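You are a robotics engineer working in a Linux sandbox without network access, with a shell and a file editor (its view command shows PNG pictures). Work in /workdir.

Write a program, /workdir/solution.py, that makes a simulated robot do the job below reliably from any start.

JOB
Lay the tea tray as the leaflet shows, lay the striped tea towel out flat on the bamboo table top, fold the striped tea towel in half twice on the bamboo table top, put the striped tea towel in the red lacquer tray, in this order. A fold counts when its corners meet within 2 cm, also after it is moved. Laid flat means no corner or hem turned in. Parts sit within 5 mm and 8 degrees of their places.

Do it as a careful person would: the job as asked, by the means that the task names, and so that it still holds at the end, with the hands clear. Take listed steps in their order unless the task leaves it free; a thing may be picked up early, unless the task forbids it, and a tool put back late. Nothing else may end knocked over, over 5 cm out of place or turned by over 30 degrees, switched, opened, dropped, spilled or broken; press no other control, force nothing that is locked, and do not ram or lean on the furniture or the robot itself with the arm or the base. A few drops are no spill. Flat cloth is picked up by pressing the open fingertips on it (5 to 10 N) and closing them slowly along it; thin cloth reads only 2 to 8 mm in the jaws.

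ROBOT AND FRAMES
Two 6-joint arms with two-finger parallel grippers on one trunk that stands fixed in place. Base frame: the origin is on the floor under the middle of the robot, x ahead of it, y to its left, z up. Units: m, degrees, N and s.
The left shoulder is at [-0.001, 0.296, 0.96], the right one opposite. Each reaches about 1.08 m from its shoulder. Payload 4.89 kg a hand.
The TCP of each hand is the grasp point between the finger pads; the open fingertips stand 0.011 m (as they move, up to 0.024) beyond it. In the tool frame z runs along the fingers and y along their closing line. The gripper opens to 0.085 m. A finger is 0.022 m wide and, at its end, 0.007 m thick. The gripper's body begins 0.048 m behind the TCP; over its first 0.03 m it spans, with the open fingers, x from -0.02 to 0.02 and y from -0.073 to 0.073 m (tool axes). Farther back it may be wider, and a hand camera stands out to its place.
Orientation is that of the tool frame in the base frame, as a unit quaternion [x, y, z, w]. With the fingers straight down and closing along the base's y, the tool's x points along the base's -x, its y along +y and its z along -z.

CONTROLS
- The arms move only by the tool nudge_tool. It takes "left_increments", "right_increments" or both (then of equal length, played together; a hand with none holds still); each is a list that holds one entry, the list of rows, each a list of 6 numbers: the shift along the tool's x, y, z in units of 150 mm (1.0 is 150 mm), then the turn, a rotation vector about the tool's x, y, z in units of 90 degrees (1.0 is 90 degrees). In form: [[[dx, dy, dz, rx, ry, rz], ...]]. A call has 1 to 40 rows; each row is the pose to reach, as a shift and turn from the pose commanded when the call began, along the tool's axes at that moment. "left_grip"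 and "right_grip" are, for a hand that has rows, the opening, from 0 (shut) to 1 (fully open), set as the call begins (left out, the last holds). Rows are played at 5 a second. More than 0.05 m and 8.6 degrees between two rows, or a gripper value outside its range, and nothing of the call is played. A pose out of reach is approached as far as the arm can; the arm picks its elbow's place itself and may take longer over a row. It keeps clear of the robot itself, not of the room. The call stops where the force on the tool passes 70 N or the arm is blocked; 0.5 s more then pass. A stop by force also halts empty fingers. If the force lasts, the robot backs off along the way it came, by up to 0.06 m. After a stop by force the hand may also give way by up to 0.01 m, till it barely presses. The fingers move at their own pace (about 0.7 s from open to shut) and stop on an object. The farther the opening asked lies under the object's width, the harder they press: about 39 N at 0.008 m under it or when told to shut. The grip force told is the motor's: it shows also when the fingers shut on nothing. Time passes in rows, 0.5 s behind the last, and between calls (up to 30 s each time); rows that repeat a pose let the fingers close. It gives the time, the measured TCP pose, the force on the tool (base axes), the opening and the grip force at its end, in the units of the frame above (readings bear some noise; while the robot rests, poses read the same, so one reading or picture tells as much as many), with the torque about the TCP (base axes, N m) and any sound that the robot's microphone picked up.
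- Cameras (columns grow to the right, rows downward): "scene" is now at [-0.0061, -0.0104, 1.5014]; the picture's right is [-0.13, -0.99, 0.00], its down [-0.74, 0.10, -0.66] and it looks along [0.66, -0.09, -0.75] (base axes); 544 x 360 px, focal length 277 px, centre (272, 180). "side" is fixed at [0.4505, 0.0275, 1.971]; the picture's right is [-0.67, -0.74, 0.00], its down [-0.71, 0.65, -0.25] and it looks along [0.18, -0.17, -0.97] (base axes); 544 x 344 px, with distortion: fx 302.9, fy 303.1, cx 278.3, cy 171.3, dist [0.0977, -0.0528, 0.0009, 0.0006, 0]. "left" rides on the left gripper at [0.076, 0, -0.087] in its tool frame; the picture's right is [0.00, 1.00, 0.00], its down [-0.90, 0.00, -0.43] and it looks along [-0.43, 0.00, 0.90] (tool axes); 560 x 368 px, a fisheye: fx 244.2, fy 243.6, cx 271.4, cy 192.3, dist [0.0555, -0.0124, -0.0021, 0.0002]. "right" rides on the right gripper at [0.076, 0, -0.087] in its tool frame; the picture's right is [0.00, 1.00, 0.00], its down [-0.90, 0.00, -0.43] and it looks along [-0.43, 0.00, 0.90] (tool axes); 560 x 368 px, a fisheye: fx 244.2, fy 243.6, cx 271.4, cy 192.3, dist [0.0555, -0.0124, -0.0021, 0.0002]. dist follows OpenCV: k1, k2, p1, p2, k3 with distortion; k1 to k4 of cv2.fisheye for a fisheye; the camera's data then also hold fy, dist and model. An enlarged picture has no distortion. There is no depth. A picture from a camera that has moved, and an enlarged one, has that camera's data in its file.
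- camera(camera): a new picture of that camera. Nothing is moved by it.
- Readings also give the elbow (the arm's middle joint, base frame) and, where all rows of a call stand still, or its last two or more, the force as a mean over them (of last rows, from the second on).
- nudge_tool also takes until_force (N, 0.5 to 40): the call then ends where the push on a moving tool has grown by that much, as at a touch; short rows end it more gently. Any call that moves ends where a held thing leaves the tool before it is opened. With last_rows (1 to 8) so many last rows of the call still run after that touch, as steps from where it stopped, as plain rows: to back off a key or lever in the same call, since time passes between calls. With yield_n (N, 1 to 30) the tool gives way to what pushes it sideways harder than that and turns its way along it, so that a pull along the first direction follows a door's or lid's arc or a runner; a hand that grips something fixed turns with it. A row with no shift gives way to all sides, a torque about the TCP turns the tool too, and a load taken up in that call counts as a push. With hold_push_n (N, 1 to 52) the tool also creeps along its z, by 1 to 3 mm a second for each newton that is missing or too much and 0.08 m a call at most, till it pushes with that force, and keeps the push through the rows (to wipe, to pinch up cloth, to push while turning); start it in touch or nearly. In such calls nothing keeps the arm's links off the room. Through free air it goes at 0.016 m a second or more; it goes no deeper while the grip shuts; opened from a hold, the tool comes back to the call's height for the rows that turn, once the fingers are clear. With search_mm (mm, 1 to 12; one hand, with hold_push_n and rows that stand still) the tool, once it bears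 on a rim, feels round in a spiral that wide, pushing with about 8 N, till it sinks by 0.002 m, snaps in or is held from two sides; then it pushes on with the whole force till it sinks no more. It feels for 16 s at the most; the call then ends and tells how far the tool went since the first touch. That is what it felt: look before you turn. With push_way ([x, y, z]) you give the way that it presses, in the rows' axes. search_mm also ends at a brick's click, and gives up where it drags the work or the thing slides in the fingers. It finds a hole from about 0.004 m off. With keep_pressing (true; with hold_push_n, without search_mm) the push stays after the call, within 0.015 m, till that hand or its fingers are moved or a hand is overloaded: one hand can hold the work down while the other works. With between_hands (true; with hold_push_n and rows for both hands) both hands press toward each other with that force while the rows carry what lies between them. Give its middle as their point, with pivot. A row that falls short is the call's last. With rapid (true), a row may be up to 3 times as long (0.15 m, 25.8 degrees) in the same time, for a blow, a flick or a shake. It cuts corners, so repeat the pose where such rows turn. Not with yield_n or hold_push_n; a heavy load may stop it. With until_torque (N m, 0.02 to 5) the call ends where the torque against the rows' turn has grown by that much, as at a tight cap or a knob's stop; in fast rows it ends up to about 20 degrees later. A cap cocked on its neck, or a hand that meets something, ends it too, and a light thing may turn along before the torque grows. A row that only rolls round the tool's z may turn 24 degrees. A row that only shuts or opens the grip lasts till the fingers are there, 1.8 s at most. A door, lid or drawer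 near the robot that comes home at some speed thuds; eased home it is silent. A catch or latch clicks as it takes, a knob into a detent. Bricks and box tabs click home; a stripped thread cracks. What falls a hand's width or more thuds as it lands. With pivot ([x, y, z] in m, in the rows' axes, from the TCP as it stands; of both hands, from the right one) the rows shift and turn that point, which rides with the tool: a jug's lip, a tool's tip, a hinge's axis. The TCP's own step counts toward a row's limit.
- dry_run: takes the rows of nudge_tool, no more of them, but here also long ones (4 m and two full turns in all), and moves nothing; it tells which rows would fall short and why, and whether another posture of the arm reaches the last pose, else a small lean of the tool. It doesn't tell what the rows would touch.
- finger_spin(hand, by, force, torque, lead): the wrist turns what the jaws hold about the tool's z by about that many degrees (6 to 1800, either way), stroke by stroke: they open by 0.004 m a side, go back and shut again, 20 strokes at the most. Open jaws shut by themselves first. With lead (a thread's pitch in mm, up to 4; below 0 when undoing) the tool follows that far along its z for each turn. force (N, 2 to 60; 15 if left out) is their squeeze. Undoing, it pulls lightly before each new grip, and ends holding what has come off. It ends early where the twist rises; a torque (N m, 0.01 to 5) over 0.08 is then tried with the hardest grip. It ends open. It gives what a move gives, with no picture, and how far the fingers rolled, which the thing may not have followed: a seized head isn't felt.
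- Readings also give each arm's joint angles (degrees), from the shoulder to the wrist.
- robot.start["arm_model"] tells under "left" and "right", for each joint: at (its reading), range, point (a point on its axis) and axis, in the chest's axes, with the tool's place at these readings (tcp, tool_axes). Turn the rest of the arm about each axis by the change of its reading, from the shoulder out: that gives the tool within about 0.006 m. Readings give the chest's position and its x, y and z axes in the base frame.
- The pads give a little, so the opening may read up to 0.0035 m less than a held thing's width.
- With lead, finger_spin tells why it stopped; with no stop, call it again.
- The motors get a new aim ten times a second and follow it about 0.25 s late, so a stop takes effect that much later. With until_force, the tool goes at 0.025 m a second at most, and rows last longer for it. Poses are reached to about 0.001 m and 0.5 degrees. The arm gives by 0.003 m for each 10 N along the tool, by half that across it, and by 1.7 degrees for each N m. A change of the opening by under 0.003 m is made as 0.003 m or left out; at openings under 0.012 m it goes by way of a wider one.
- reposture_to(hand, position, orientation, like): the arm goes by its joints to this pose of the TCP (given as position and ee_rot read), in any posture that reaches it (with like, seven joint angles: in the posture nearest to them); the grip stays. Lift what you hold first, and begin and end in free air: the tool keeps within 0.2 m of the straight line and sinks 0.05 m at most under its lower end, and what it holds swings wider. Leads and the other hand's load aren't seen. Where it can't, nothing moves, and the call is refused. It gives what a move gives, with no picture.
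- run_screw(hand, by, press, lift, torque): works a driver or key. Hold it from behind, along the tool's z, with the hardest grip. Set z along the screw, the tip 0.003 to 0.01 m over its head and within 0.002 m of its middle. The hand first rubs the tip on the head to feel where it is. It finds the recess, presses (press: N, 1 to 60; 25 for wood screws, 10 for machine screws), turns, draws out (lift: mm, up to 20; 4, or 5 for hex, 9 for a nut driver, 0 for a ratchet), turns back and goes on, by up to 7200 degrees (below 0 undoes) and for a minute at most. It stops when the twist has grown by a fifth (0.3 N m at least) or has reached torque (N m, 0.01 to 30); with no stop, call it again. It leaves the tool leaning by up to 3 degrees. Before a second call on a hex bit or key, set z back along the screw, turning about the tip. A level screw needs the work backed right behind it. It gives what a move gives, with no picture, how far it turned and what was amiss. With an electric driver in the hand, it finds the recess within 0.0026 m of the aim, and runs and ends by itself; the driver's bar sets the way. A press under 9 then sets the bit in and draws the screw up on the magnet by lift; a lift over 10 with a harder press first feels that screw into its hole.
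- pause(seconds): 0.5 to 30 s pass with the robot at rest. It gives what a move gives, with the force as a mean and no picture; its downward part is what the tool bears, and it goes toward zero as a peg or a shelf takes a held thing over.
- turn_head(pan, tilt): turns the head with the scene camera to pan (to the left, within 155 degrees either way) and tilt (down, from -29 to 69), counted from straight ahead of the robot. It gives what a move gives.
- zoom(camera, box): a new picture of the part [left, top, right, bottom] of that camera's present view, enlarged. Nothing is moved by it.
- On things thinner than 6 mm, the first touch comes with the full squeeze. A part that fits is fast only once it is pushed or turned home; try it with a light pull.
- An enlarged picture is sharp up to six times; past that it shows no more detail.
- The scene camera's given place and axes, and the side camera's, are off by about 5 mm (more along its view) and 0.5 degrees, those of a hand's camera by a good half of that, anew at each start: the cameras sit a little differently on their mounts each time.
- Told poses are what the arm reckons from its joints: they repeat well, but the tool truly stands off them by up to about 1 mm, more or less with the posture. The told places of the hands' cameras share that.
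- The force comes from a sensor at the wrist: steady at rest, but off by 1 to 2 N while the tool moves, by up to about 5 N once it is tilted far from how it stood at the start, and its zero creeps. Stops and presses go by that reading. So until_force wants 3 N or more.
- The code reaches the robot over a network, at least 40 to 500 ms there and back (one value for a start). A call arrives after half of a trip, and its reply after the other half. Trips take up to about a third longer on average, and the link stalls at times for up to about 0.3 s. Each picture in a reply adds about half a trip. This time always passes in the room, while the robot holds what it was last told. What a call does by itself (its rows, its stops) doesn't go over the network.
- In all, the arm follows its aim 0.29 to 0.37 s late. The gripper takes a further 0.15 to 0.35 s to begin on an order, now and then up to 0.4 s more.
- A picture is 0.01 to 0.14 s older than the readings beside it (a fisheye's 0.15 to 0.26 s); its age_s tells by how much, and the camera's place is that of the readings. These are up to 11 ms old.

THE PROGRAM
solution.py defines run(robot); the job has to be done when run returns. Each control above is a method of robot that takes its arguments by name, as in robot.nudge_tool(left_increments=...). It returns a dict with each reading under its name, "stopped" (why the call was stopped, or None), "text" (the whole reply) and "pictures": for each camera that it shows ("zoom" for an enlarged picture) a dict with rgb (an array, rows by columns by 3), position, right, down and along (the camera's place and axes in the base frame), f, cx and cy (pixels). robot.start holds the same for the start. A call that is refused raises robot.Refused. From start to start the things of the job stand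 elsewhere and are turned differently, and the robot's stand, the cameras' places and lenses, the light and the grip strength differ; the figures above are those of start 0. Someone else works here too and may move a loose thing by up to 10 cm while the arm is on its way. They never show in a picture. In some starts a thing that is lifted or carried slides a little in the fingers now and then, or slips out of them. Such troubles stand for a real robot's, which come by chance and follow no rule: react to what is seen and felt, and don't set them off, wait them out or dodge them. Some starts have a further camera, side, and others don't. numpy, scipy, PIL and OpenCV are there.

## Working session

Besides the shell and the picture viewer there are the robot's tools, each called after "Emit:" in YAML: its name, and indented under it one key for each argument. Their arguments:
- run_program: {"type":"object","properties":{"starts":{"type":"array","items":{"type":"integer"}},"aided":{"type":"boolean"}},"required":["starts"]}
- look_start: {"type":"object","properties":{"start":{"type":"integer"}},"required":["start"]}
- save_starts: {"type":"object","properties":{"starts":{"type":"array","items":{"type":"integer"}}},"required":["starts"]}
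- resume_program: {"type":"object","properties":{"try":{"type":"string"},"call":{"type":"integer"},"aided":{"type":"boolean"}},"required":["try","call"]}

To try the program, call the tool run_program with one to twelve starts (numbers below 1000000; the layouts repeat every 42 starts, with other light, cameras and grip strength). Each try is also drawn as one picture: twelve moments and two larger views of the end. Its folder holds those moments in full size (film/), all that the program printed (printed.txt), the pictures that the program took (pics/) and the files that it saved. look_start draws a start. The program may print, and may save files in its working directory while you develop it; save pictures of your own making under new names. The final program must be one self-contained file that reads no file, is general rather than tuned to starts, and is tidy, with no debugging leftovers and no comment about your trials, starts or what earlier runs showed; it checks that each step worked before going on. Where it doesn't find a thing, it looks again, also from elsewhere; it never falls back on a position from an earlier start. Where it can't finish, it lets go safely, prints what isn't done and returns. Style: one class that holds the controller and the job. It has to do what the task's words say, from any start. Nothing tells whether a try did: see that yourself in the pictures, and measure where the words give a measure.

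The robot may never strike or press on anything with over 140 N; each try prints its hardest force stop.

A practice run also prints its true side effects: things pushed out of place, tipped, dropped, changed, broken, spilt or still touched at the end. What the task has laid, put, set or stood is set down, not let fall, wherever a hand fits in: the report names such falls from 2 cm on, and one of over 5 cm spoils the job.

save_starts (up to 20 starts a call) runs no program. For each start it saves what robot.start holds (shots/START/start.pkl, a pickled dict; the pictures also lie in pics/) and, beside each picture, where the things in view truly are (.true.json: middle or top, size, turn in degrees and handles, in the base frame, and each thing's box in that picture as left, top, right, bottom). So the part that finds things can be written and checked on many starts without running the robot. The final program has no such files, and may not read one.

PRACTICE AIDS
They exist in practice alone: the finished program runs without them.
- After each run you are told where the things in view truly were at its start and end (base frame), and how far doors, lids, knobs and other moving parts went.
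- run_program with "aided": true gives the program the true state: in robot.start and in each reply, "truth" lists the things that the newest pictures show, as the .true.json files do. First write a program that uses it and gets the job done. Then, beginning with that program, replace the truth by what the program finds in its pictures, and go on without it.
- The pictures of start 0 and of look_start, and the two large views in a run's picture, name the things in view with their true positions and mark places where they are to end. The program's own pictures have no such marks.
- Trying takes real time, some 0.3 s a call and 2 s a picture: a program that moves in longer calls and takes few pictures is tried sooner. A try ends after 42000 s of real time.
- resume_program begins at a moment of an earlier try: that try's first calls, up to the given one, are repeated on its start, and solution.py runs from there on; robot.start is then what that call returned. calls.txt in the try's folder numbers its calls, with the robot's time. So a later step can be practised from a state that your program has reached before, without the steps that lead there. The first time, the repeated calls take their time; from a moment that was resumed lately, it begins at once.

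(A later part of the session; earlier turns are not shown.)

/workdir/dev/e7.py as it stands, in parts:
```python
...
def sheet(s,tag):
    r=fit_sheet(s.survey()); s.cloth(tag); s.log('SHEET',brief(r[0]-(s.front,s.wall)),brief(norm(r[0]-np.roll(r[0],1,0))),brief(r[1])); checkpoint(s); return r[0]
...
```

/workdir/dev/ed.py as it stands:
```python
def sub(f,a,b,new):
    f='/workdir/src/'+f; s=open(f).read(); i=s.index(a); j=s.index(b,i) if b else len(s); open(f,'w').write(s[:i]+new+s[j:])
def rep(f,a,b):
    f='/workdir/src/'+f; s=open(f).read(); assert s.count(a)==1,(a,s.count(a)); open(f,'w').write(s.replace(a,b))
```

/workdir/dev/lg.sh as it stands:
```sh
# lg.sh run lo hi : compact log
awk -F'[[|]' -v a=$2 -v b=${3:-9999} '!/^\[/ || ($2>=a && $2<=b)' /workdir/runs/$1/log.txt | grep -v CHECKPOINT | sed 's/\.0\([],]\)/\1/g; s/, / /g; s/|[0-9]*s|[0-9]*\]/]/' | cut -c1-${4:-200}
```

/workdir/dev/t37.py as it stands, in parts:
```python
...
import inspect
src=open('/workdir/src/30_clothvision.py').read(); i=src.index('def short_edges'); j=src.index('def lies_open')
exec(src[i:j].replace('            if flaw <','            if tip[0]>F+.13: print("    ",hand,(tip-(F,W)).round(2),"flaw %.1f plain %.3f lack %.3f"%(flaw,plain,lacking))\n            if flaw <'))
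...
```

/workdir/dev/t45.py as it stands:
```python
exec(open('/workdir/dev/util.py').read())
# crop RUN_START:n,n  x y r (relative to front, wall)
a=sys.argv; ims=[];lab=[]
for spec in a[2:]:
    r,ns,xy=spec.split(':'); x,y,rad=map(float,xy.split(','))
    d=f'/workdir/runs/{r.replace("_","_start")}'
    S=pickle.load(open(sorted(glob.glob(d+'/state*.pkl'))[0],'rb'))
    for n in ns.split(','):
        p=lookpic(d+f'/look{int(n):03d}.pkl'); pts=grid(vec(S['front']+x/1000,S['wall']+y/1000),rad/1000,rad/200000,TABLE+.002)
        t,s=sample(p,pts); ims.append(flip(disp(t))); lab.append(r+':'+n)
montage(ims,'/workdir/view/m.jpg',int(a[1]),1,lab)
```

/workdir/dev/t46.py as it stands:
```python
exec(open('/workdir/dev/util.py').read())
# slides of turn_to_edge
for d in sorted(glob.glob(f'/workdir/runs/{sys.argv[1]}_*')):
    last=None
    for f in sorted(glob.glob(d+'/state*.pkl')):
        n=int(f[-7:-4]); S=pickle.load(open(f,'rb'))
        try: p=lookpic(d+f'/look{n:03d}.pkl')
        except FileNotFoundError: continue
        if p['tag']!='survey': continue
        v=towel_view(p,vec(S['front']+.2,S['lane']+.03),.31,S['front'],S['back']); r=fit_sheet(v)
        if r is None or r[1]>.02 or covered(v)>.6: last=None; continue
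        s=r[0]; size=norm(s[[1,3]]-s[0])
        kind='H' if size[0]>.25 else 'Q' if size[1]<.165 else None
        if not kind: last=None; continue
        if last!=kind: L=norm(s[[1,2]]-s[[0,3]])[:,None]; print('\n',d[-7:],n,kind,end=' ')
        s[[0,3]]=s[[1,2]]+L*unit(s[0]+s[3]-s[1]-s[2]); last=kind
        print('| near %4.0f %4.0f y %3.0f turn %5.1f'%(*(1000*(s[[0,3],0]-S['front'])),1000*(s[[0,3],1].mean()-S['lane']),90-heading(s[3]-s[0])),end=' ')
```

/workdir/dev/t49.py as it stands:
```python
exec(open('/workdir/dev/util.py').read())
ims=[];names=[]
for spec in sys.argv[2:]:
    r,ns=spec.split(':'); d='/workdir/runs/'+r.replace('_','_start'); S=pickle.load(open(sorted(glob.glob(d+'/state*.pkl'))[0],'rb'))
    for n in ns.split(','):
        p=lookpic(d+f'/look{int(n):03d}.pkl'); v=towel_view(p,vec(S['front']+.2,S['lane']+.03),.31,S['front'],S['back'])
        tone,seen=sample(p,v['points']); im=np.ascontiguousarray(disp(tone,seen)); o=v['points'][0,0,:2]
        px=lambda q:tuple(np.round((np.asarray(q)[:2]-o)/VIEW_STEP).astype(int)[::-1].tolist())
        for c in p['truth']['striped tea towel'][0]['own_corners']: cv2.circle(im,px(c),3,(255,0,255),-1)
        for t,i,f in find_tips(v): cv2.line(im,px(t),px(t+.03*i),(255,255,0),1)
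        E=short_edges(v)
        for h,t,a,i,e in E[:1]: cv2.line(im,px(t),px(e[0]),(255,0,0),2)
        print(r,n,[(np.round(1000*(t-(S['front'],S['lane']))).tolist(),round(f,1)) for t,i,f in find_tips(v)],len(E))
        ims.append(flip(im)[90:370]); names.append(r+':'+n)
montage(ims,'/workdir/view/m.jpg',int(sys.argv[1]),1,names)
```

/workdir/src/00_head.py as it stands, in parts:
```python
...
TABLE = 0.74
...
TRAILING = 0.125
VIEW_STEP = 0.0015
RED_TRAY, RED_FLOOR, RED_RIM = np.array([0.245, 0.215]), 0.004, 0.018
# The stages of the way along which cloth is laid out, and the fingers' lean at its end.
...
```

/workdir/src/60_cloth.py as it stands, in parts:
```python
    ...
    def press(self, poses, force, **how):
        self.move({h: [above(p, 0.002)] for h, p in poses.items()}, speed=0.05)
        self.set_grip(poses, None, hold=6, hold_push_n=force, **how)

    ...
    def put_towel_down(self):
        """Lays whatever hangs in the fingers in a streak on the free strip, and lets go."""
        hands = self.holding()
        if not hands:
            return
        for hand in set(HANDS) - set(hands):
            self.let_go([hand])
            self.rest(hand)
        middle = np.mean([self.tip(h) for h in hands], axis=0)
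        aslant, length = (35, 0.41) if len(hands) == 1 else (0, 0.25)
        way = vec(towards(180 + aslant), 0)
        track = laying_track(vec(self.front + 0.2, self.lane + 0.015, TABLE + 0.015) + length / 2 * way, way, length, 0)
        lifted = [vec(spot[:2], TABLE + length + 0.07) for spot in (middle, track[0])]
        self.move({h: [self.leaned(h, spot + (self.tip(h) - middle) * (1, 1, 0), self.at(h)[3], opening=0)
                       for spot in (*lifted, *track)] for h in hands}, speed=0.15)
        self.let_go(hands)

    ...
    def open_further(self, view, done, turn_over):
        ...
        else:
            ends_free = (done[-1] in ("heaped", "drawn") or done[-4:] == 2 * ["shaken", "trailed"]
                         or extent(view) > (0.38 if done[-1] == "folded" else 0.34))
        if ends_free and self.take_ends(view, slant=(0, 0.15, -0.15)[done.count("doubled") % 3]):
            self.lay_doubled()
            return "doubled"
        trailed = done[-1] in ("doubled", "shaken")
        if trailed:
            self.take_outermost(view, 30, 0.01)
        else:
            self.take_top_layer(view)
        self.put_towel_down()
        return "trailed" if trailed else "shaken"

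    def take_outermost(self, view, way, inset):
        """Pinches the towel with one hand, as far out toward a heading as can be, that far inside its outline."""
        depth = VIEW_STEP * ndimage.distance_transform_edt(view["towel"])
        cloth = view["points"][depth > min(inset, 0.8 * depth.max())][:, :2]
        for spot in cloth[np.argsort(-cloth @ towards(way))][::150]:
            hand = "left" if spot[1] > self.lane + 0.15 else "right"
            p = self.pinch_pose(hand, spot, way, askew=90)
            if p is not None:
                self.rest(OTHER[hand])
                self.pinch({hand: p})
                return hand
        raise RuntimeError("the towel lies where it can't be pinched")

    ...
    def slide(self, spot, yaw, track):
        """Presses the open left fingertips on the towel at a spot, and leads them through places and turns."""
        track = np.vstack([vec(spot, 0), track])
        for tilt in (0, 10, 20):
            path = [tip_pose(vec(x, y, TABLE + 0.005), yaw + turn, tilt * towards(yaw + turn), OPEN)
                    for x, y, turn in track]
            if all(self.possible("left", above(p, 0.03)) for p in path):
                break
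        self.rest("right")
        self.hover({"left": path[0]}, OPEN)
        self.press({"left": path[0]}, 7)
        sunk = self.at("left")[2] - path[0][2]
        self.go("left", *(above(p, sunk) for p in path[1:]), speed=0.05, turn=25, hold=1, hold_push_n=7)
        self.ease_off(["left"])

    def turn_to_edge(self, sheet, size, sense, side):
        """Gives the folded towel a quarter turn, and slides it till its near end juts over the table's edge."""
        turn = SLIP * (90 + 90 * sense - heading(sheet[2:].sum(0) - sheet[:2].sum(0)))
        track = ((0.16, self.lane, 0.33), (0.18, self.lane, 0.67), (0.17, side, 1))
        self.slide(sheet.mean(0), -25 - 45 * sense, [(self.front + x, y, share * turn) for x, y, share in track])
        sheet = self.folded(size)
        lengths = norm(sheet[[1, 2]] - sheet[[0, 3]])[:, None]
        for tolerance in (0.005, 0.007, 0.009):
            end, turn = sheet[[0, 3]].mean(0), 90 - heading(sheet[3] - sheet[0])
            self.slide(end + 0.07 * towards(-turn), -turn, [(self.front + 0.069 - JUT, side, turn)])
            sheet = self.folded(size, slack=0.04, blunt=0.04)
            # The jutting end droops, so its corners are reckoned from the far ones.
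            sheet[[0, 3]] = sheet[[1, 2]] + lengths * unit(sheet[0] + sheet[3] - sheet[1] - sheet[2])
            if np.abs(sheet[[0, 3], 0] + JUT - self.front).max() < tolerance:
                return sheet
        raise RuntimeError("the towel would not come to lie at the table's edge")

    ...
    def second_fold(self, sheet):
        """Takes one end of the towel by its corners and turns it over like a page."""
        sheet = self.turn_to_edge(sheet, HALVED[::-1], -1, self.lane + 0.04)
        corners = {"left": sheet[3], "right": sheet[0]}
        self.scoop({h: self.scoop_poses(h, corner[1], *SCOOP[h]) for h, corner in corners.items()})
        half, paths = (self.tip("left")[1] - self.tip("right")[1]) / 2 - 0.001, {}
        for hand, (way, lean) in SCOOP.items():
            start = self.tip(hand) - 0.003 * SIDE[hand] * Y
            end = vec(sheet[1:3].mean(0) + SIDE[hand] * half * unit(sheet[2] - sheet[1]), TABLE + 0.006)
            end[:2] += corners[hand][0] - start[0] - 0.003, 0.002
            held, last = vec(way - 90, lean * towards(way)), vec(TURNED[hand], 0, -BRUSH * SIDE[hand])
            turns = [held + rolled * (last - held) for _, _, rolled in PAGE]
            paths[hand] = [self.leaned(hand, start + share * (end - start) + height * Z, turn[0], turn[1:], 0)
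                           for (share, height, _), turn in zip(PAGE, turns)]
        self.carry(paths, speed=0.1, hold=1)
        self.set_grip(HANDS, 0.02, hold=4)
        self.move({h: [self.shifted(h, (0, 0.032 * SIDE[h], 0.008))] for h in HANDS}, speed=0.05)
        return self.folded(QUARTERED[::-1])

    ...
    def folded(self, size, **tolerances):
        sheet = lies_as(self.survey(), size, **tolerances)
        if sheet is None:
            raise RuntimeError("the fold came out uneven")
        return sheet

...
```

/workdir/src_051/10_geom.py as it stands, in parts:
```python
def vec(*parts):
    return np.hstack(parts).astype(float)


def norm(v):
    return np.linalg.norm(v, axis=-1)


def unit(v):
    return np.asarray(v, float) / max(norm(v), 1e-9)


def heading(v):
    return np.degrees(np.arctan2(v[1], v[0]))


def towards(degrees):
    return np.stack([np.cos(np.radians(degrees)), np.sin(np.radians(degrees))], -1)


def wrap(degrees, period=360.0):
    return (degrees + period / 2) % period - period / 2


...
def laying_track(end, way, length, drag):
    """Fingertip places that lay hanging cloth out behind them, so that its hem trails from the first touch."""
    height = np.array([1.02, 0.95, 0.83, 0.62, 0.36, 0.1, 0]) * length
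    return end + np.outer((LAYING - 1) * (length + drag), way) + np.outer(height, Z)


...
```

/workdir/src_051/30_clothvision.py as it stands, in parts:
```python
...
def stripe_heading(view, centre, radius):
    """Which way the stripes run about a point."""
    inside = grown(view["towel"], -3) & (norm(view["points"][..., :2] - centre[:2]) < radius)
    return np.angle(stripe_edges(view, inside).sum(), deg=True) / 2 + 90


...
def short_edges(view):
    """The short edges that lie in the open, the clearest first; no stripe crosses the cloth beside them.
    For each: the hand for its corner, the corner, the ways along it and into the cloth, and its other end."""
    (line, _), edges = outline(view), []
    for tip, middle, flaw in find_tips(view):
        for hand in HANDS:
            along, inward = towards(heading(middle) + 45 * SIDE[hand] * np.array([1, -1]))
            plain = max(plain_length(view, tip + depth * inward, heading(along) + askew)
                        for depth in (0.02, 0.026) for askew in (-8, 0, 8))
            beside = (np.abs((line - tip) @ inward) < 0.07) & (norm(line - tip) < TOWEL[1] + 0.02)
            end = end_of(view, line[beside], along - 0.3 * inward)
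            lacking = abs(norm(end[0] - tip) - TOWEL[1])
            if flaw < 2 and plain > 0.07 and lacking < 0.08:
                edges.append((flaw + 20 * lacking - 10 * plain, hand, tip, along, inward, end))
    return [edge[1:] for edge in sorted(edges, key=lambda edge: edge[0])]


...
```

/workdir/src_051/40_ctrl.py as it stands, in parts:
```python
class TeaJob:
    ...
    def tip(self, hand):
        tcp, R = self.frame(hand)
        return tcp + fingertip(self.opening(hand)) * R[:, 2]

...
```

View /workdir/view/m.jpg

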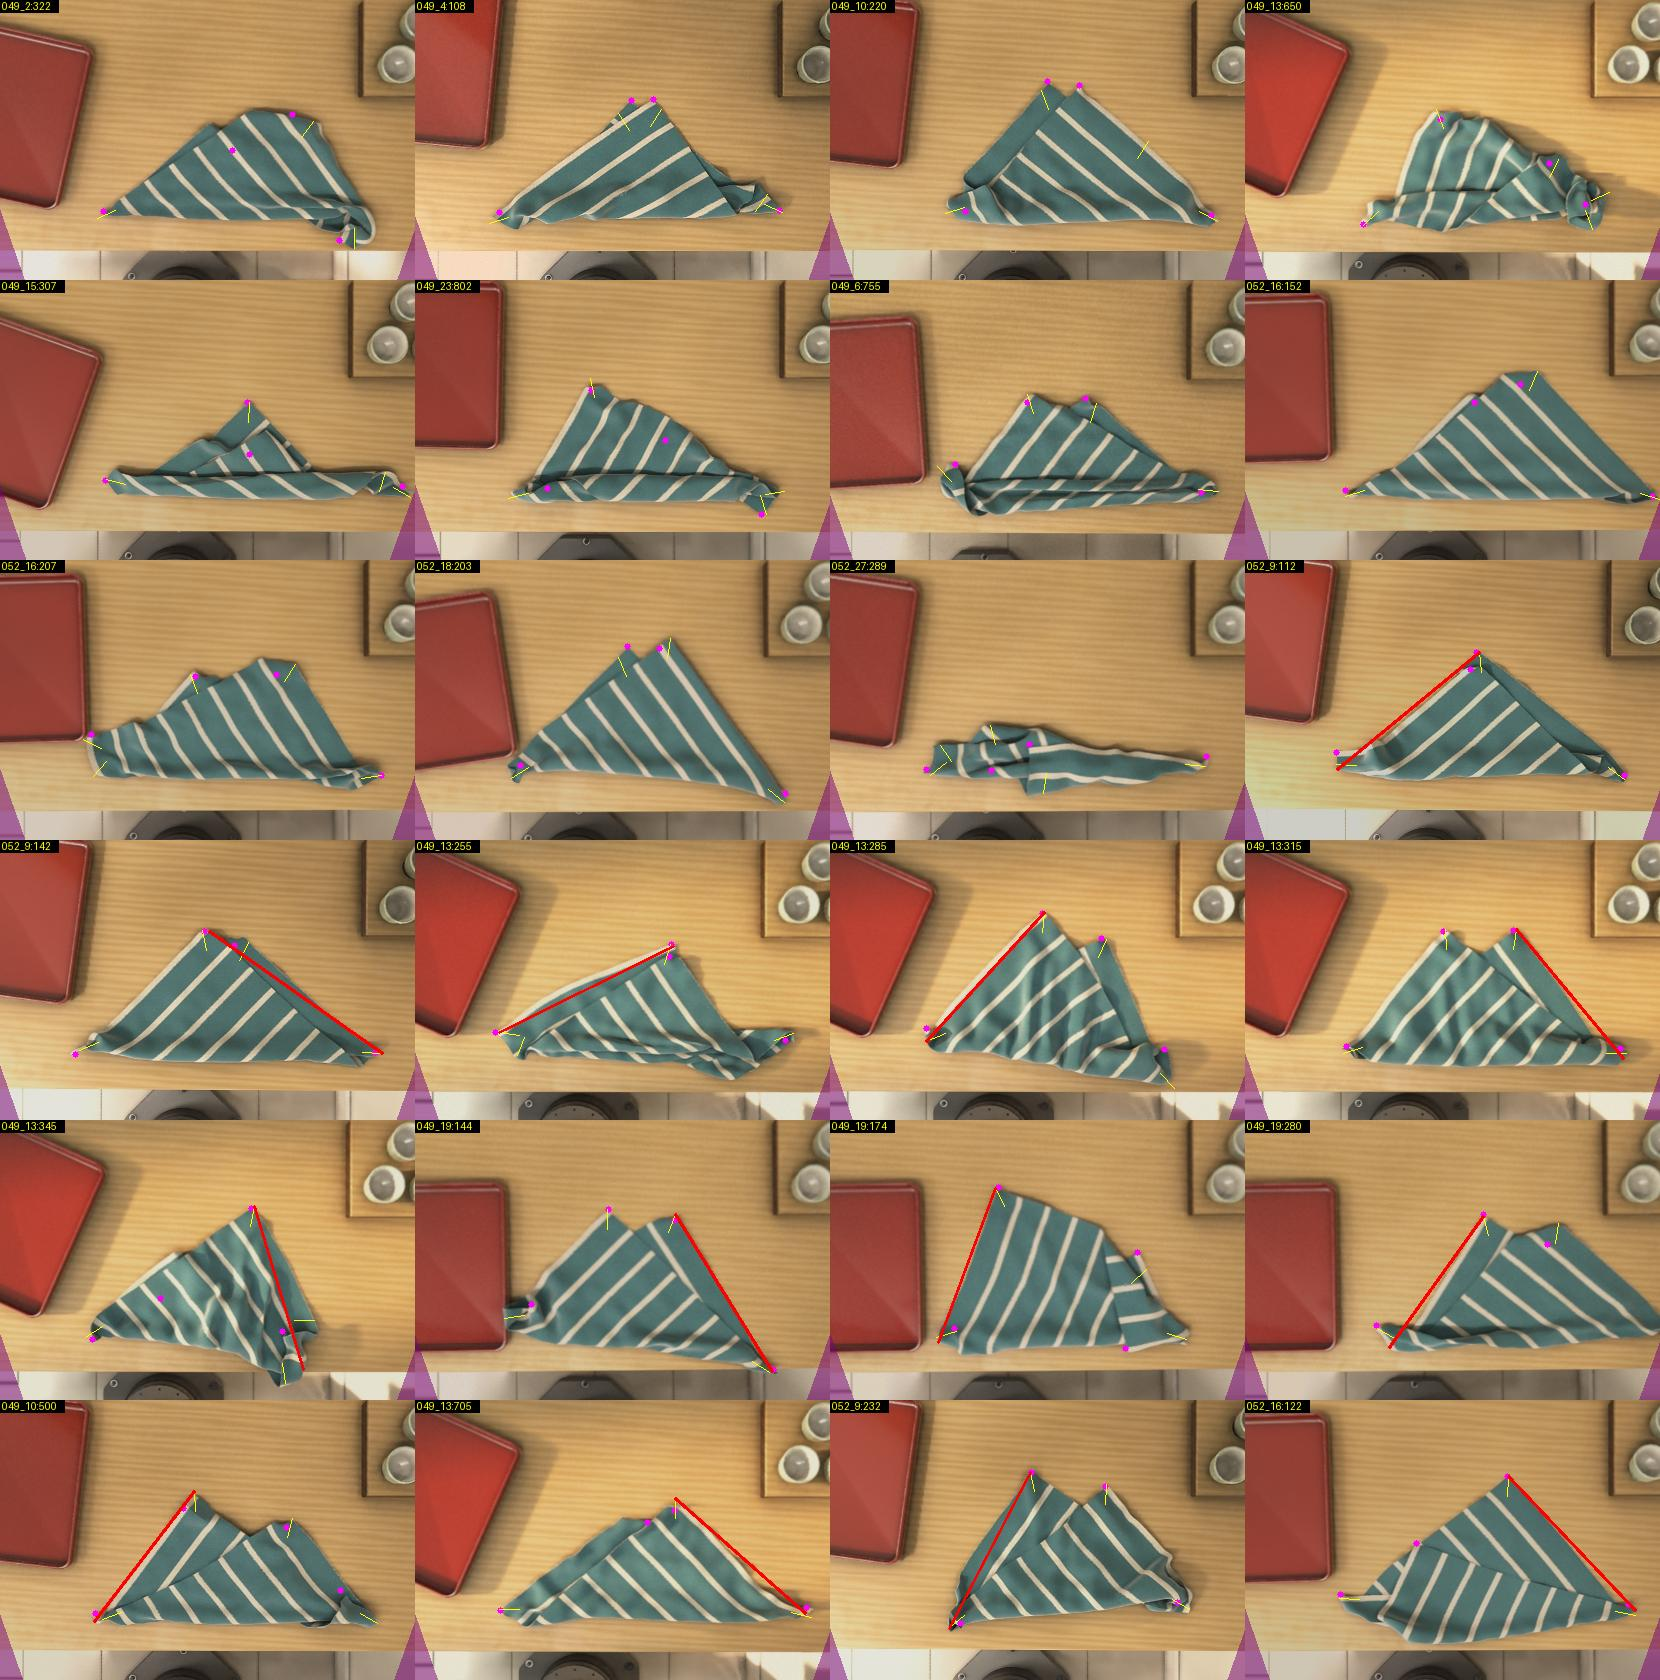

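```bash
cd /workdir/dev && cat > p_tmp.py <<'E'
from ed import *
rep('30_clothvision.py','''            if flaw < 2 and plain > 0.07 and lacking < 0.08:
''','''            crossing = wrap(stripe_heading(view, tip + 0.08 * along + 0.02 * inward, 0.04) - heading(along), 180)
            if flaw < 3 and (plain > 0.07 or abs(crossing) < 25) and lacking < 0.08:
''')
E
python3 p_tmp.py; cd ..; python3 dev/t49.py 4 049_2:322 049_4:108 049_10:220 049_13:650 049_15:307 049_23:802 049_6:755 052_16:152,207 052_18:203 052_27:289 052_9:112,142 049_13:255,285,345 | awk '{print $1,$2,$NF}'; cat dev/t38.py
```

```text
049_2 322 1
049_4 108 1
049_10 220 3
049_13 650 1
049_15 307 1
049_23 802 0
049_6 755 1
052_16 152 2
052_16 207 0
052_18 203 1
052_27 289 1
052_9 112 1
052_9 142 2
049_13 255 3
049_13 285 4
049_13 345 2
# short edge detection vs truth on all surveys after lay_doubled / fold 1
exec(open('/workdir/dev/util.py').read())
old={}; exec(''.join(open(f).read() for f in sorted(glob.glob('/workdir/src_033/[0-3]*.py'))),old)
for d in sorted(sum((glob.glob('/workdir/runs/'+a+'*') for a in sys.argv[1:]),[])):
    S=sorted(glob.glob(d+'/state*.pkl'))
    if not S: continue
    s=pickle.load(open(S[0],'rb')); F=s['front']; last=''; row=d.split('/')[-1]+' '
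    for l in open(d+'/log.txt'):
        if '] lay_doubled' in l: last='D'
        if 'SHEET' in l and last=='D' or 'TOWEL check1' in l:
            n=int(l[1:].split('|')[0]); p=lookpic(f'{d}/look{n:03d}.pkl'); v=towel_view(p,vec(F+.2,s['lane']+.03),.31,F)
            c=np.array(p['truth']['striped tea towel'][0]['own_corners'])[:,:2]
            def q(E):
                if not E: return '-'
                i=norm(c-E[0][1]).argmin(); j={0:3,3:0,1:2,2:1}[i]
                return '%d/%d'%(100*norm(c[i]-E[0][1]),100*norm(c[j]-E[0][4][0]))
            a,b=q(old['short_edges'](v)),q(short_edges(v)); row+=f' {last}{n}:{a}'+(f'=>{b}' if a!=b else ''); last=''
    print(row)
```

View /workdir/view/m.jpg

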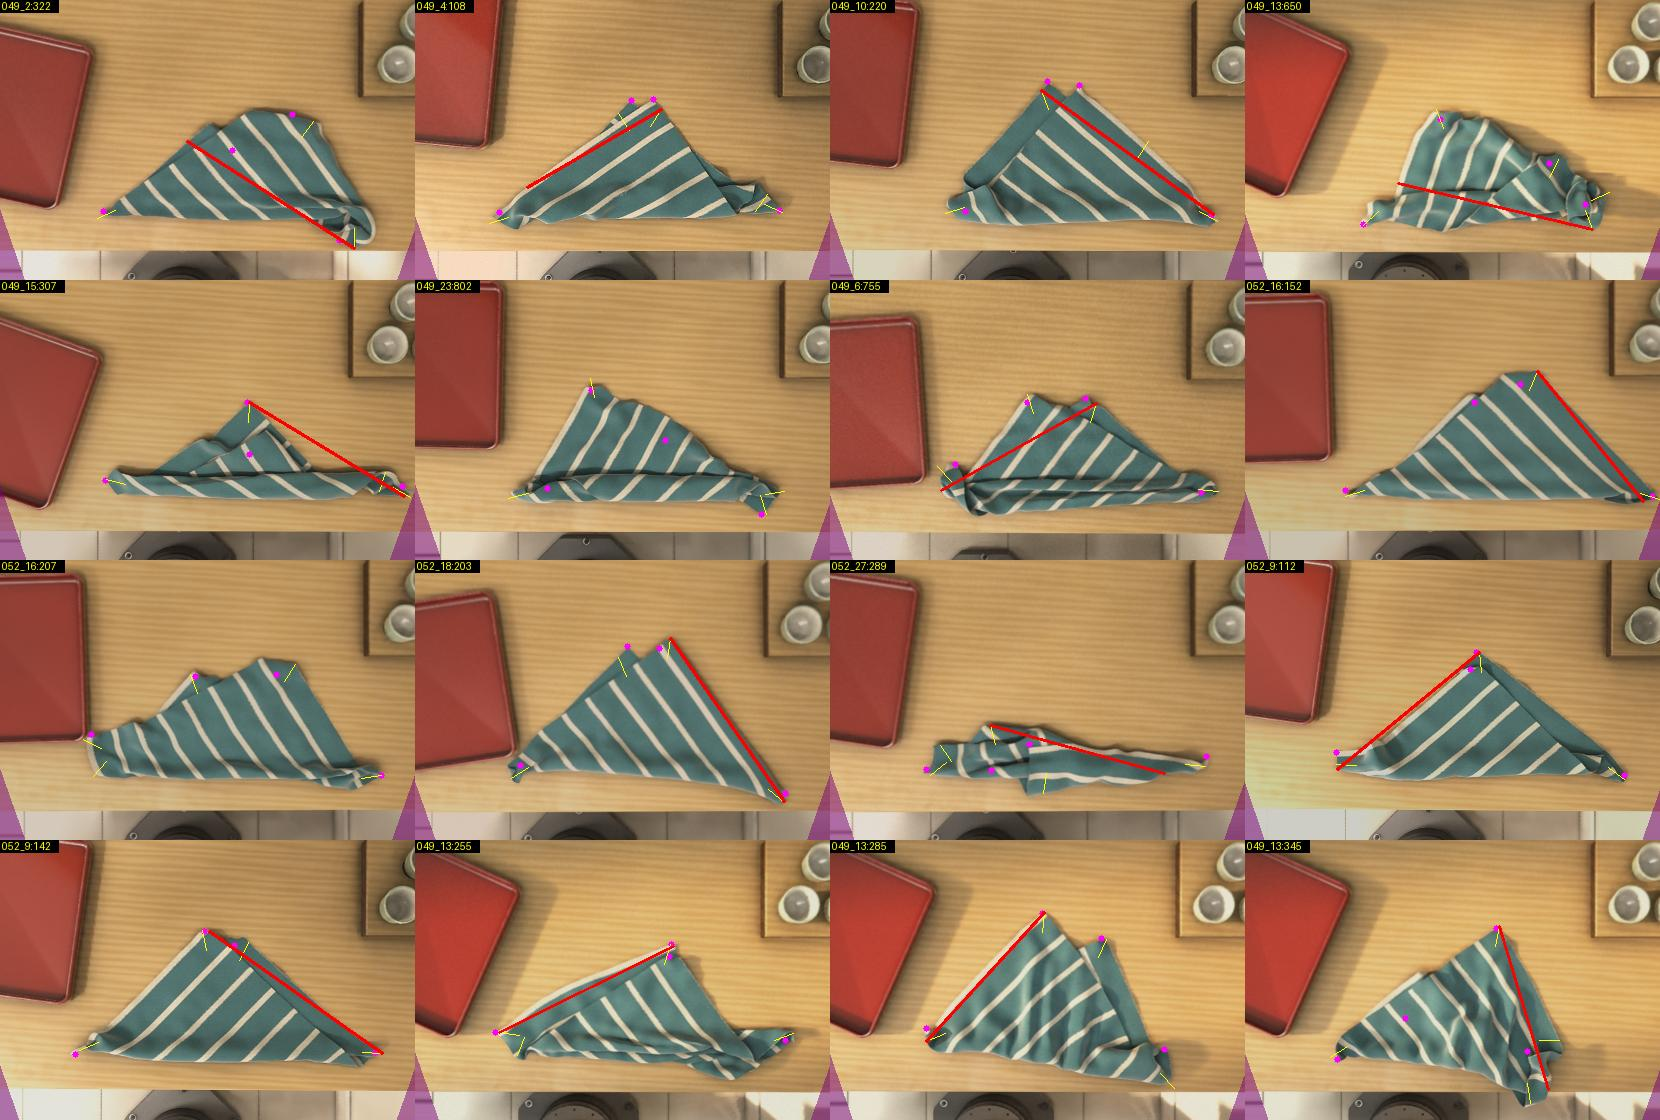

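```bash
cd /workdir/dev && cat > p_tmp.py <<'E'
from ed import *
rep('30_clothvision.py','if flaw < 3 and (plain > 0.07 or abs(crossing) < 25) and lacking < 0.08:','if flaw < 2 and tip[0] > line[:, 0].mean() and (plain > 0.07 or abs(crossing) < 25) and lacking < 0.08:')
rep('30_clothvision.py','"""The short edges that lie in the open, the clearest first; no stripe crosses the cloth beside them.','"""The short edges that lie open behind a doubled towel, the clearest first; no stripe crosses them.')
rep('60_cloth.py','''        aslant, length = (35, 0.41) if len(hands) == 1 else (0, 0.25)
        way = vec(towards(180 + aslant), 0)
        track = laying_track(vec(self.front + 0.2, self.lane + 0.015, TABLE + 0.015) + length / 2 * way, way, length, 0)
        lifted = [vec(spot[:2], TABLE + length + 0.07) for spot in (middle, track[0])]
''','''        streak = vec(-0.26, -STREAK[hands[0]] if len(hands) == 1 else 0, 0)
        end = vec(self.front + 0.11, self.lane + 0.56 * streak[1], TABLE + 0.015)
        track = laying_track(end, unit(streak), norm(streak), 0)
        lifted = [vec(spot[:2], TABLE + (0.48 if len(hands) == 1 else 0.35)) for spot in (middle, track[0])]
''')
rep('00_head.py','''VIEW_STEP = 0.0015
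''','''# How far to the right each hand goes while it lays the towel down alone.
STREAK = {"left": 0.15, "right": 0.29}
VIEW_STEP = 0.0015
''')
rep('60_cloth.py','''            hand = "left" if spot[1] > self.lane + 0.15 else "right"
''','''            hand = "left" if spot[1] > self.lane + (0.23 if spot[0] < self.front + 0.15 else 0.15) else "right"
''')
rep('60_cloth.py','''            self.take_outermost(view, 30, 0.01)
''','''            self.take_outermost(view, 45 if done[-1] == "shaken" else 90 * (-1) ** len(done), 0.01)
''')
E
python3 p_tmp.py; cd ..; sh dev/lg.sh 052_start6 190 236 200 | grep -v CHECK; sh dev/lg.sh 052_start6 318 361 200 | grep -v CHECK
```

```text
[194] TOWEL check1 [[40 612 1] [46 603 14] [39 312 3] [39 316 1]] 0.51 0.754 [0.0224 0.0851]
[194] SHEET True ([177 299 178 302] 0.0015 [4 2 1 2]) area 1.020
[198]    push 7 [7.5]
[200] STOP stopped in row 10 (left hand): the held thing left the tool; the commanded pose is now the measured one
[200] SHORT left [0.705 -0.1915 0.7664 -78.0928 2.6927 -10.1667] [0.7046 -0.1899 0.7581 -78.0203 2.519 -10.0137] [] [ 33.  64.  50. 122.  83. -45.]
[204] TOWEL check1 [[296 612 1] [289 604 14] [21 578 3] [25 579 1]] 0.49 0.766 [0.0851 0.0851]
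[204] SHEET True ([304 167 284 175] 0.0055 [3 4 2 3]) area 0.961
[208]    push 7 [6.9]
[214] TOWEL check1 [[274 588 1] [265 582 14] [-24 586 -4] [-20 586 -5]] 0.51 0.754 [0.0851 0.0851]
[214] SHEET True ([286 175 294 173] 0.0176 [3 1 2 5]) area 0.969
[218]    push 7 [7.2]
[224] TOWEL check1 [[261 603 1] [253 596 14] [-18 585 -29] [-17 586 -27]] 0.49 0.754 [0.0851 0.0851]
[224] SHEET True ([274 177 267 174] 0.0067 [3 1 3 4]) area 0.911
[228]    push 7 [6.4]
[234] TOWEL check1 [[260 604 1] [252 598 14] [-19 586 -29] [-18 587 -27]] 0.48 0.754 [0.0851 0.0851]
[234] SHEET True ([273 177 267 174] 0.0067 [3 2 3 4]) area 0.908
Taking the towel anew: the towel would not come to lie at the table's edge.
[234] put_towel_down [] -> None
[236] find_red_tray [] -> [[0.7265 0.0752] 3.5763]
Taking the towel anew: the towel would not come to lie at the table's edge.
Traceback (most recent call last):
  File "solution.py" line 1863 in run
    s.work(); s.log('END')
    ~~~~~~^^
  File "solution.py" line 1714 in work
    step()
    ~~~~^^
  File "solution.py" line 1700 in put_towel_away
    return self.put_in_tray(self.second_fold(self.first_fold(self.spread_towel(lying))))
                                                             ~~~~~~~~~~~~~~~~~^^^^^^^
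  File "solution.py" line 1385 in spread_towel
    sheet = lies_as(view TOWEL 0.012 0.035)
  File "solution.py" line 1834 in lies_as
    if time.time()-S.t0>LIMIT and size.prod()>.1: raise KeyError('time')
                                                  ^^^^^^^^^^^^^^^^^^^^^^
KeyError: 'time'

Taking the towel anew: the towel would not come to lie at the table's edge.
[320] TOWEL check1 [[38 612 1] [42 602 14] [41 310 2] [38 316 1]] 0.53 0.754 [0.022 0.0847]
[320] SHEET True ([179 298 177 305] 0.0017 [7 2 1 2]) area 1.025
[324]    push 7 [7]
[326] STOP stopped in row 10 (left hand): the held thing left the tool; the commanded pose is now the measured one
[326] SHORT left [0.7052 -0.1917 0.7668 -78.9188 2.4096 -9.7125] [0.7048 -0.1902 0.7584 -78.7569 2.0844 -9.579] [] [ 33.  65.  49. 120.  83. -46.]
[330] TOWEL check1 [[306 602 1] [298 594 14] [25 587 2] [31 590 1]] 0.5 0.764 [0.0851 0.0847]
[330] SHEET True ([302 171 286 176] 0.0048 [4 4 1 5]) area 0.975
[334]    push 7 [6.7]
[340] TOWEL check1 [[276 587 1] [267 581 13] [-24 585 -3] [-19 587 -2]] 0.51 0.753 [0.0851 0.0847]
[340] SHEET True ([288 175 297 175] 0.0191 [4 1 1 6]) area 0.977
[344]    push 7 [7.3]
[350] TOWEL check1 [[265 597 1] [256 591 13] [-24 582 -26] [-22 585 -22]] 0.49 0.753 [0.0851 0.0847]
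[350] SHEET True ([272 176 270 175] 0.006 [3 1 3 5]) area 0.914
[354]    push 7 [6.7]
[360] TOWEL check1 [[264 598 1] [255 593 13] [-23 584 -27] [-21 586 -23]] 0.49 0.753 [0.0851 0.0847]
[360] SHEET True ([270 176 269 176] 0.0052 [3 0 3 5]) area 0.910
Taking the towel anew: the towel would not come to lie at the table's edge.
[360] put_towel_down [] -> None
Traceback (most recent call last):
  File "solution.py" line 1863 in run
    s.work(); s.log('END')
    ~~~~~~^^
  File "solution.py" line 1714 in work
    step()
    ~~~~^^
  File "solution.py" line 1700 in put_towel_away
    return self.put_in_tray(self.second_fold(self.first_fold(self.spread_towel(lying))))
                                                             ~~~~~~~~~~~~~~~~~^^^^^^^
  File "solution.py" line 1385 in spread_towel
    sheet = lies_as(view TOWEL 0.012 0.035)
  File "solution.py" line 1834 in lies_as
    if time.time()-S.t0>LIMIT and size.prod()>.1: raise KeyError('time')
                                                  ^^^^^^^^^^^^^^^^^^^^^^
KeyError: 'time'
```

```bash
cd /workdir && python3 dev/t45.py 4 052_6:194,204,214,224:160,480,200 052_6:330:160,480,200 049_6:194:160,480,200 052_31:248,258:160,480,200; python3 dev/t46.py 052 | cut -c1-170
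```

```text
 start11 186 H | near   14   28 y  59 turn   4.8 | near  -22  -24 y  41 turn  -0.7 
 start11 225 Q | near   88   78 y -10 turn  -4.2 | near  -29  -26 y  -3 turn   1.2 
 start12 124 H | near  -32  -64 y -25 turn -24.8 
 start12 187 H | near    9   25 y  55 turn   5.5 | near  -24  -24 y  42 turn   0.2 
 start12 226 Q | near   90   71 y  -9 turn  -7.5 | near  -25  -28 y  -2 turn  -1.2 
 start13 200 H | near   16   32 y  57 turn   5.2 | near  -26  -25 y  40 turn   0.5 
 start13 239 Q | near   91   68 y -16 turn  -8.7 | near  -28  -25 y   0 turn   1.2 
 start16 122 H | near   85  -37 y -94 turn -19.2 
 start16 152 H | near  -30  -45 y -47 turn -10.9 
 start18 112 H | near  -62  -51 y -16 turn  10.0 
 start18 203 H | near  -21   -5 y  -1 turn  11.3 
 start23 97 Q | near  191   80 y -36 turn -29.6 
 start23 112 H | near  -40  -22 y -10 turn  12.4 
 start23 207 Q | near    1   12 y -103 turn   4.4 
 start27 108 H | near  -42  -60 y -24 turn -14.2 
 start27 171 H | near    8   25 y  56 turn   5.7 | near  -24  -24 y  40 turn  -0.1 
 start27 210 Q | near   91   71 y -10 turn  -8.0 | near  -28  -25 y  -2 turn   1.0 
 start31 248 H | near   17   31 y  57 turn   4.4 | near  -25  -24 y  41 turn   0.2 
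 start31 287 Q | near   92   68 y -16 turn  -9.1 | near  -27  -27 y  -2 turn   0.0 
 _start6 204 H | near   32   19 y  31 turn  -4.6 | near  -30   -9 y  43 turn   7.1 | near  -37  -21 y  44 turn   5.1 | near  -38  -22 y  45 turn   5.2 | near  -38  -23 y 
 _start6 330 H | near   23   23 y  42 turn  -0.1 | near  -28  -10 y  44 turn   6.1 | near  -35  -21 y  44 turn   4.5 | near  -36  -22 y  44 turn   4.3 | near  -36  -22 y 
 _start7 239 H | near   17   26 y  55 turn   3.1 | near  -22  -25 y  39 turn  -0.8 
 _start7 278 Q | near   91   71 y -15 turn  -7.9 | near  -27  -27 y  -2 turn  -0.1 
 _start8 113 Q | near  334  208 y -85 turn -44.0 
 _start8 128 H | near   -4  -22 y -67 turn  -8.1 
 _start8 202 H | near   11   31 y  58 turn   6.5 | near  -22  -24 y  39 turn  -0.5 
 _start8 241 Q | near   89   73 y -15 turn  -6.2 | near  -29  -23 y   1 turn   2.2 
 _start9 97 Q | near  146  201 y  91 turn  13.7 
 _start9 142 H | near  -55  -28 y -11 turn  21.6 
```

View /workdir/view/m.jpg

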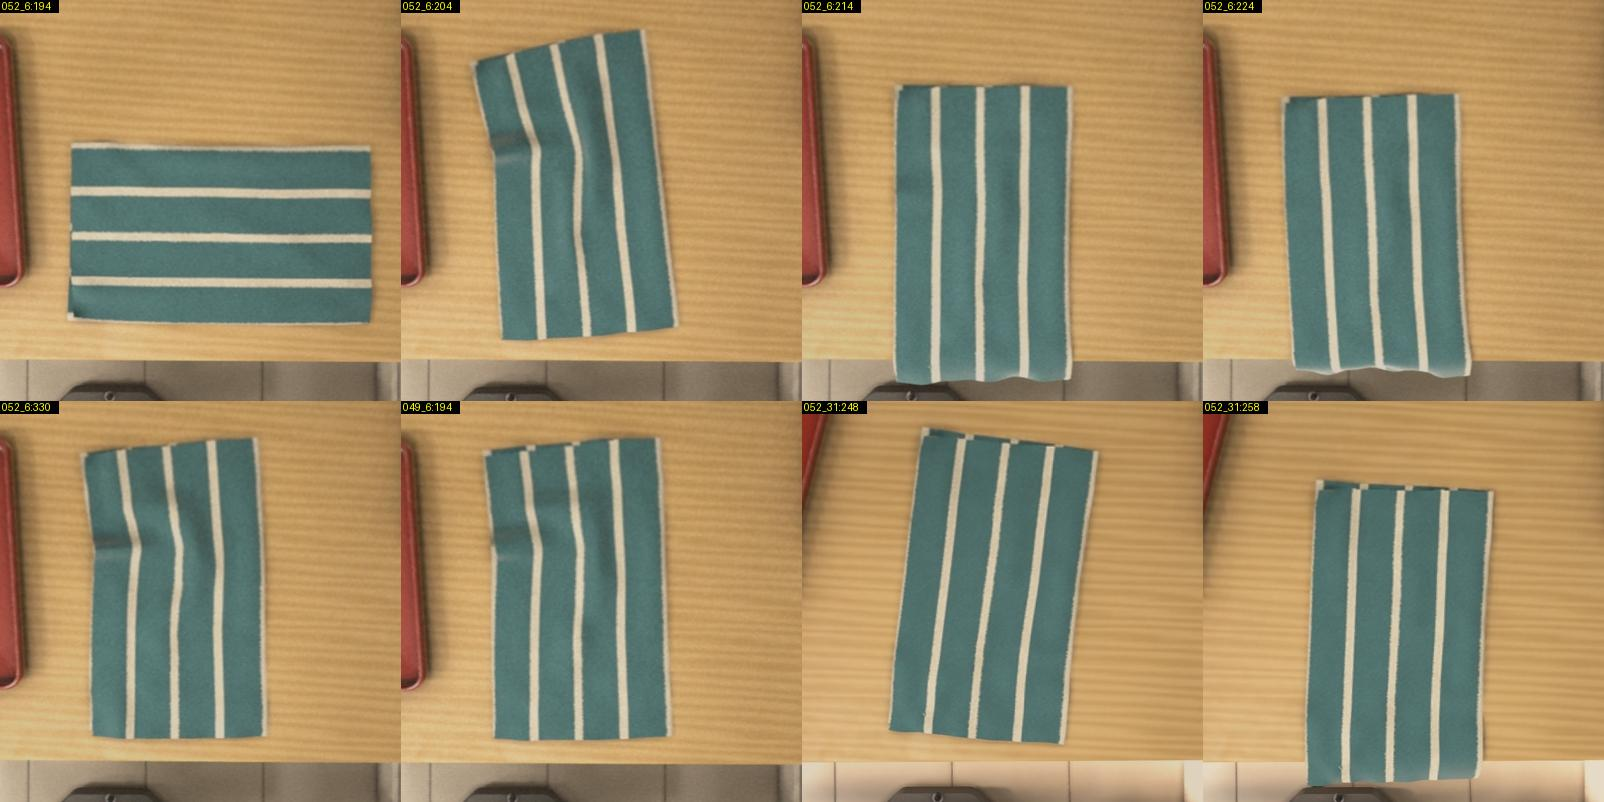

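```bash
cd /workdir/dev && cat > p_tmp.py <<'E'
from ed import *
rep('60_cloth.py','''        track = ((0.16, self.lane, 0.33), (0.18, self.lane, 0.67), (0.17, side, 1))
''','''        lengths = norm(sheet[[2, 3]] - sheet[[1, 0]])[::-sense, None]
        track = ((0.16, self.lane, 0.33), (0.18, self.lane, 0.67), (0.17, side, 1))
''')
rep('60_cloth.py','''        sheet = self.folded(size)
        lengths = norm(sheet[[1, 2]] - sheet[[0, 3]])[:, None]
''','''        sheet = self.folded(size, slack=0.03)
''')
rep('60_cloth.py','start[0] - 0.003, 0.002','start[0] + 0.001, 0.002')
rep('60_cloth.py','self.press({"left": path[0]}, 7)','self.press({"left": path[0]}, 9)')
rep('60_cloth.py','hold=1, hold_push_n=7)','hold=1, hold_push_n=9)')
E
python3 p_tmp.py; cd ..; sh dev/lg.sh 052_start11 236 258 200 | grep -v CHECK; sh dev/lg.sh 052_start27 220 243 200 | grep -v CHECK;  sh dev/lg.sh 052_start23 148 177 200 | grep -v CHECK | head -20; grep -h -B1 -A1 "SHEET" runs/052_start{7,8,12,13,31}/log.txt | grep -B1 settle_in | grep -v settle | head -0; for s in 7 8 12 13 31; do grep SHEET runs/052_start$s/log.txt | tail -1; done
```

```text
[237] find_red_tray [] -> [[0.6443 0.1682] 7.5563]
[247] TOWEL faces [[-14 515 23] [-20 514 28] [-23 508 27] [-24 518 36]] 0.24 0.776 [0.0048 0.0852]
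[247]    tips [[-5 501 7] [51 190 261]] [[-0.6 -1 1.9] [0.3 -0.1 0.8]]
[250] TOWEL carry [[263 841 34] [259 846 39] [251 849 37] [260 851 48]] 0.25 0.788 [0.0048 0.0852]
[251] TOWEL laid [[263 841 34] [259 846 39] [251 849 38] [260 851 48]] 0.25 0.788 [0.0048 0.0852]
[251]    tips [[252 830 17] [51 190 261]] [[-1.8 -2.5 2.1] [0.3 -0.1 0.7]]
[256] TOWEL check2 [[272 854 5] [269 858 12] [260 860 13] [270 864 15]] 0.26 0.764 [0.0216 0.0852]
[256] SHEET False ([150 186 141 178] 0.0023 [2 13 1 2]) area 1.015
Taking the towel anew: the towel came to lie untidily in the tray.
[256] put_towel_down [] -> None
[258] find_red_tray [] -> [[0.6444 0.1677] 7.6668]
Traceback (most recent call last):
  File "solution.py" line 1863 in run
    s.work(); s.log('END')
    ~~~~~~^^
  File "solution.py" line 1714 in work
    step()
    ~~~~^^
  File "solution.py" line 1700 in put_towel_away
    return self.put_in_tray(self.second_fold(self.first_fold(self.spread_towel(lying))))
                                                             ~~~~~~~~~~~~~~~~~^^^^^^^
  File "solution.py" line 1385 in spread_towel
    sheet = lies_as(view TOWEL 0.012 0.035)
  File "solution.py" line 1834 in lies_as
    if time.time()-S.t0>LIMIT and size.prod()>.1: raise KeyError('time')
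                                                  ^^^^^^^^^^^^^^^^^^^^^^
KeyError: 'time'

[220] TOWEL check2 [[-17 538 -1] [-18 531 -2] [-22 534 10] [-26 526 1]] 0.25 0.754 [0.0852 0.0852]
[220] SHEET True ([175 151 184 152] 0.0025 [3 1 7 2]) area 1.043
[222] find_red_tray [] -> [[0.6648 0.1022] -8.7022]
[232] TOWEL faces [[-10 535 22] [-12 528 16] [-16 532 29] [-19 528 25]] 0.26 0.769 [0.0052 0.0852]
[232]    tips [[-6 518 6] [52 189 262]] [[1 -3.1 0.1] [-0.1 -0.4 -0.5]]
[235] TOWEL carry [[307 852 35] [301 853 29] [304 858 41] [301 861 38]] 0.25 0.781 [0.004 0.0852]
[236] TOWEL laid [[307 852 35] [301 853 29] [304 858 41] [300 861 38]] 0.25 0.781 [0.004 0.0852]
[236]    tips [[292 849 17] [52 189 262]] [[-1.1 -2.7 3.6] [0.2 -0.7 -0.9]]
[241] TOWEL check2 [[321 862 6] [312 861 5] [317 869 16] [315 870 7]] 0.26 0.76 [0.022 0.0852]
[241] SHEET False ([149 185 150 178] 0.0017 [2 7 3 3]) area 1.041
Taking the towel anew: the towel came to lie untidily in the tray.
[241] put_towel_down [] -> None
[243] find_red_tray [] -> [[0.6645 0.1022] -8.6156]
Traceback (most recent call last):
  File "solution.py" line 1863 in run
    s.work(); s.log('END')
    ~~~~~~^^
  File "solution.py" line 1714 in work
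    step()
    ~~~~^^
  File "solution.py" line 1700 in put_towel_away
    return self.put_in_tray(self.second_fold(self.first_fold(self.spread_towel(lying))))
                                                             ~~~~~~~~~~~~~~~~~^^^^^^^
  File "solution.py" line 1385 in spread_towel
    sheet = lies_as(view TOWEL 0.012 0.035)
  File "solution.py" line 1834 in lies_as
    if time.time()-S.t0>LIMIT and size.prod()>.1: raise KeyError('time')
                                                  ^^^^^^^^^^^^^^^^^^^^^^
KeyError: 'time'

[150] TOWEL check0 [[376 629 12] [35 608 7] [29 323 4] [385 338 1]] 1.0 0.752 [0 0.0852]
[150] SHEET True ([359 292 355 298] 0.0017 [1 1 1 11]) area 1.005
[153]    push 7 [8.1]
[158] stroke_out [[[0.5120999813079834 -0.32269999384880066] [0.8704000115394592 -0.30959999561309814] [0.864300012588501 -0.01720000058412552] [0.5094000101089478 -0.02449999935925007]] np.int64(3) 0
[161] TOWEL check0 [[376 629 12] [27 616 8] [29 323 4] [385 338 1]] 1.0 0.752 [0 0.0852]
[161] SHEET True ([359 292 354 298] 0.0017 [2 1 1 4]) area 1.005
[164]    push 8 [8.5 8.3]
[165] pinch {'left': [0.6913 -0.041 0.7658 -89.6307 0 -0] 'right': [0.6929 -0.2963 0.7658 90.3693 -0 0]}  [0.0024 0.0024]
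[167] TOWEL carry [[-58 634 57] [-68 616 36] [-65 323 33] [-60 343 33]] 0.1 0.95 [0.0024 0.0024]
[169] TOWEL carry [[61 639 1] [44 620 8] [38 326 3] [37 342 1]] 0.5 0.764 [0.0024 0.0024]
[171] TOWEL laid [[61 639 1] [44 620 8] [38 326 3] [37 342 1]] 0.5 0.764 [0.0024 0.0024]
[171]    tips [[200 599 11] [199 345 10]] [[-1.4 -1 1.8] [-0.9 1 -0.4]]
[176] TOWEL check1 [[61 639 1] [44 620 8] [38 326 3] [37 342 1]] 0.52 0.768 [0.0224 0.0852]
[176] SHEET False ([180 301 174 316] 0.0027 [3 3 1 18]) area 1.037
Taking the towel anew: the fold came out uneven.
[176] put_towel_down [] -> None
Traceback (most recent call last):
  File "solution.py" line 1863 in run
    s.work(); s.log('END')
    ~~~~~~^^
[309|689s|1322] SHEET True ([146.0, 178.0, 148.0, 179.0], 0.0027, [3.0, 2.0, 3.0, 1.0]) area 1.013
[272|607s|1075] SHEET True ([150.0, 184.0, 149.0, 178.0], 0.0016, [1.0, 10.0, 1.0, 2.0]) area 1.038
[257|582s|1018] SHEET True ([148.0, 180.0, 150.0, 180.0], 0.0016, [2.0, 3.0, 2.0, 5.0]) area 1.030
[270|582s|1016] SHEET True ([148.0, 183.0, 147.0, 180.0], 0.0011, [3.0, 2.0, 5.0, 2.0]) area 1.026
[318|784s|1229] SHEET True ([147.0, 177.0, 148.0, 178.0], 0.0021, [3.0, 2.0, 2.0, 0.0]) area 1.010
```

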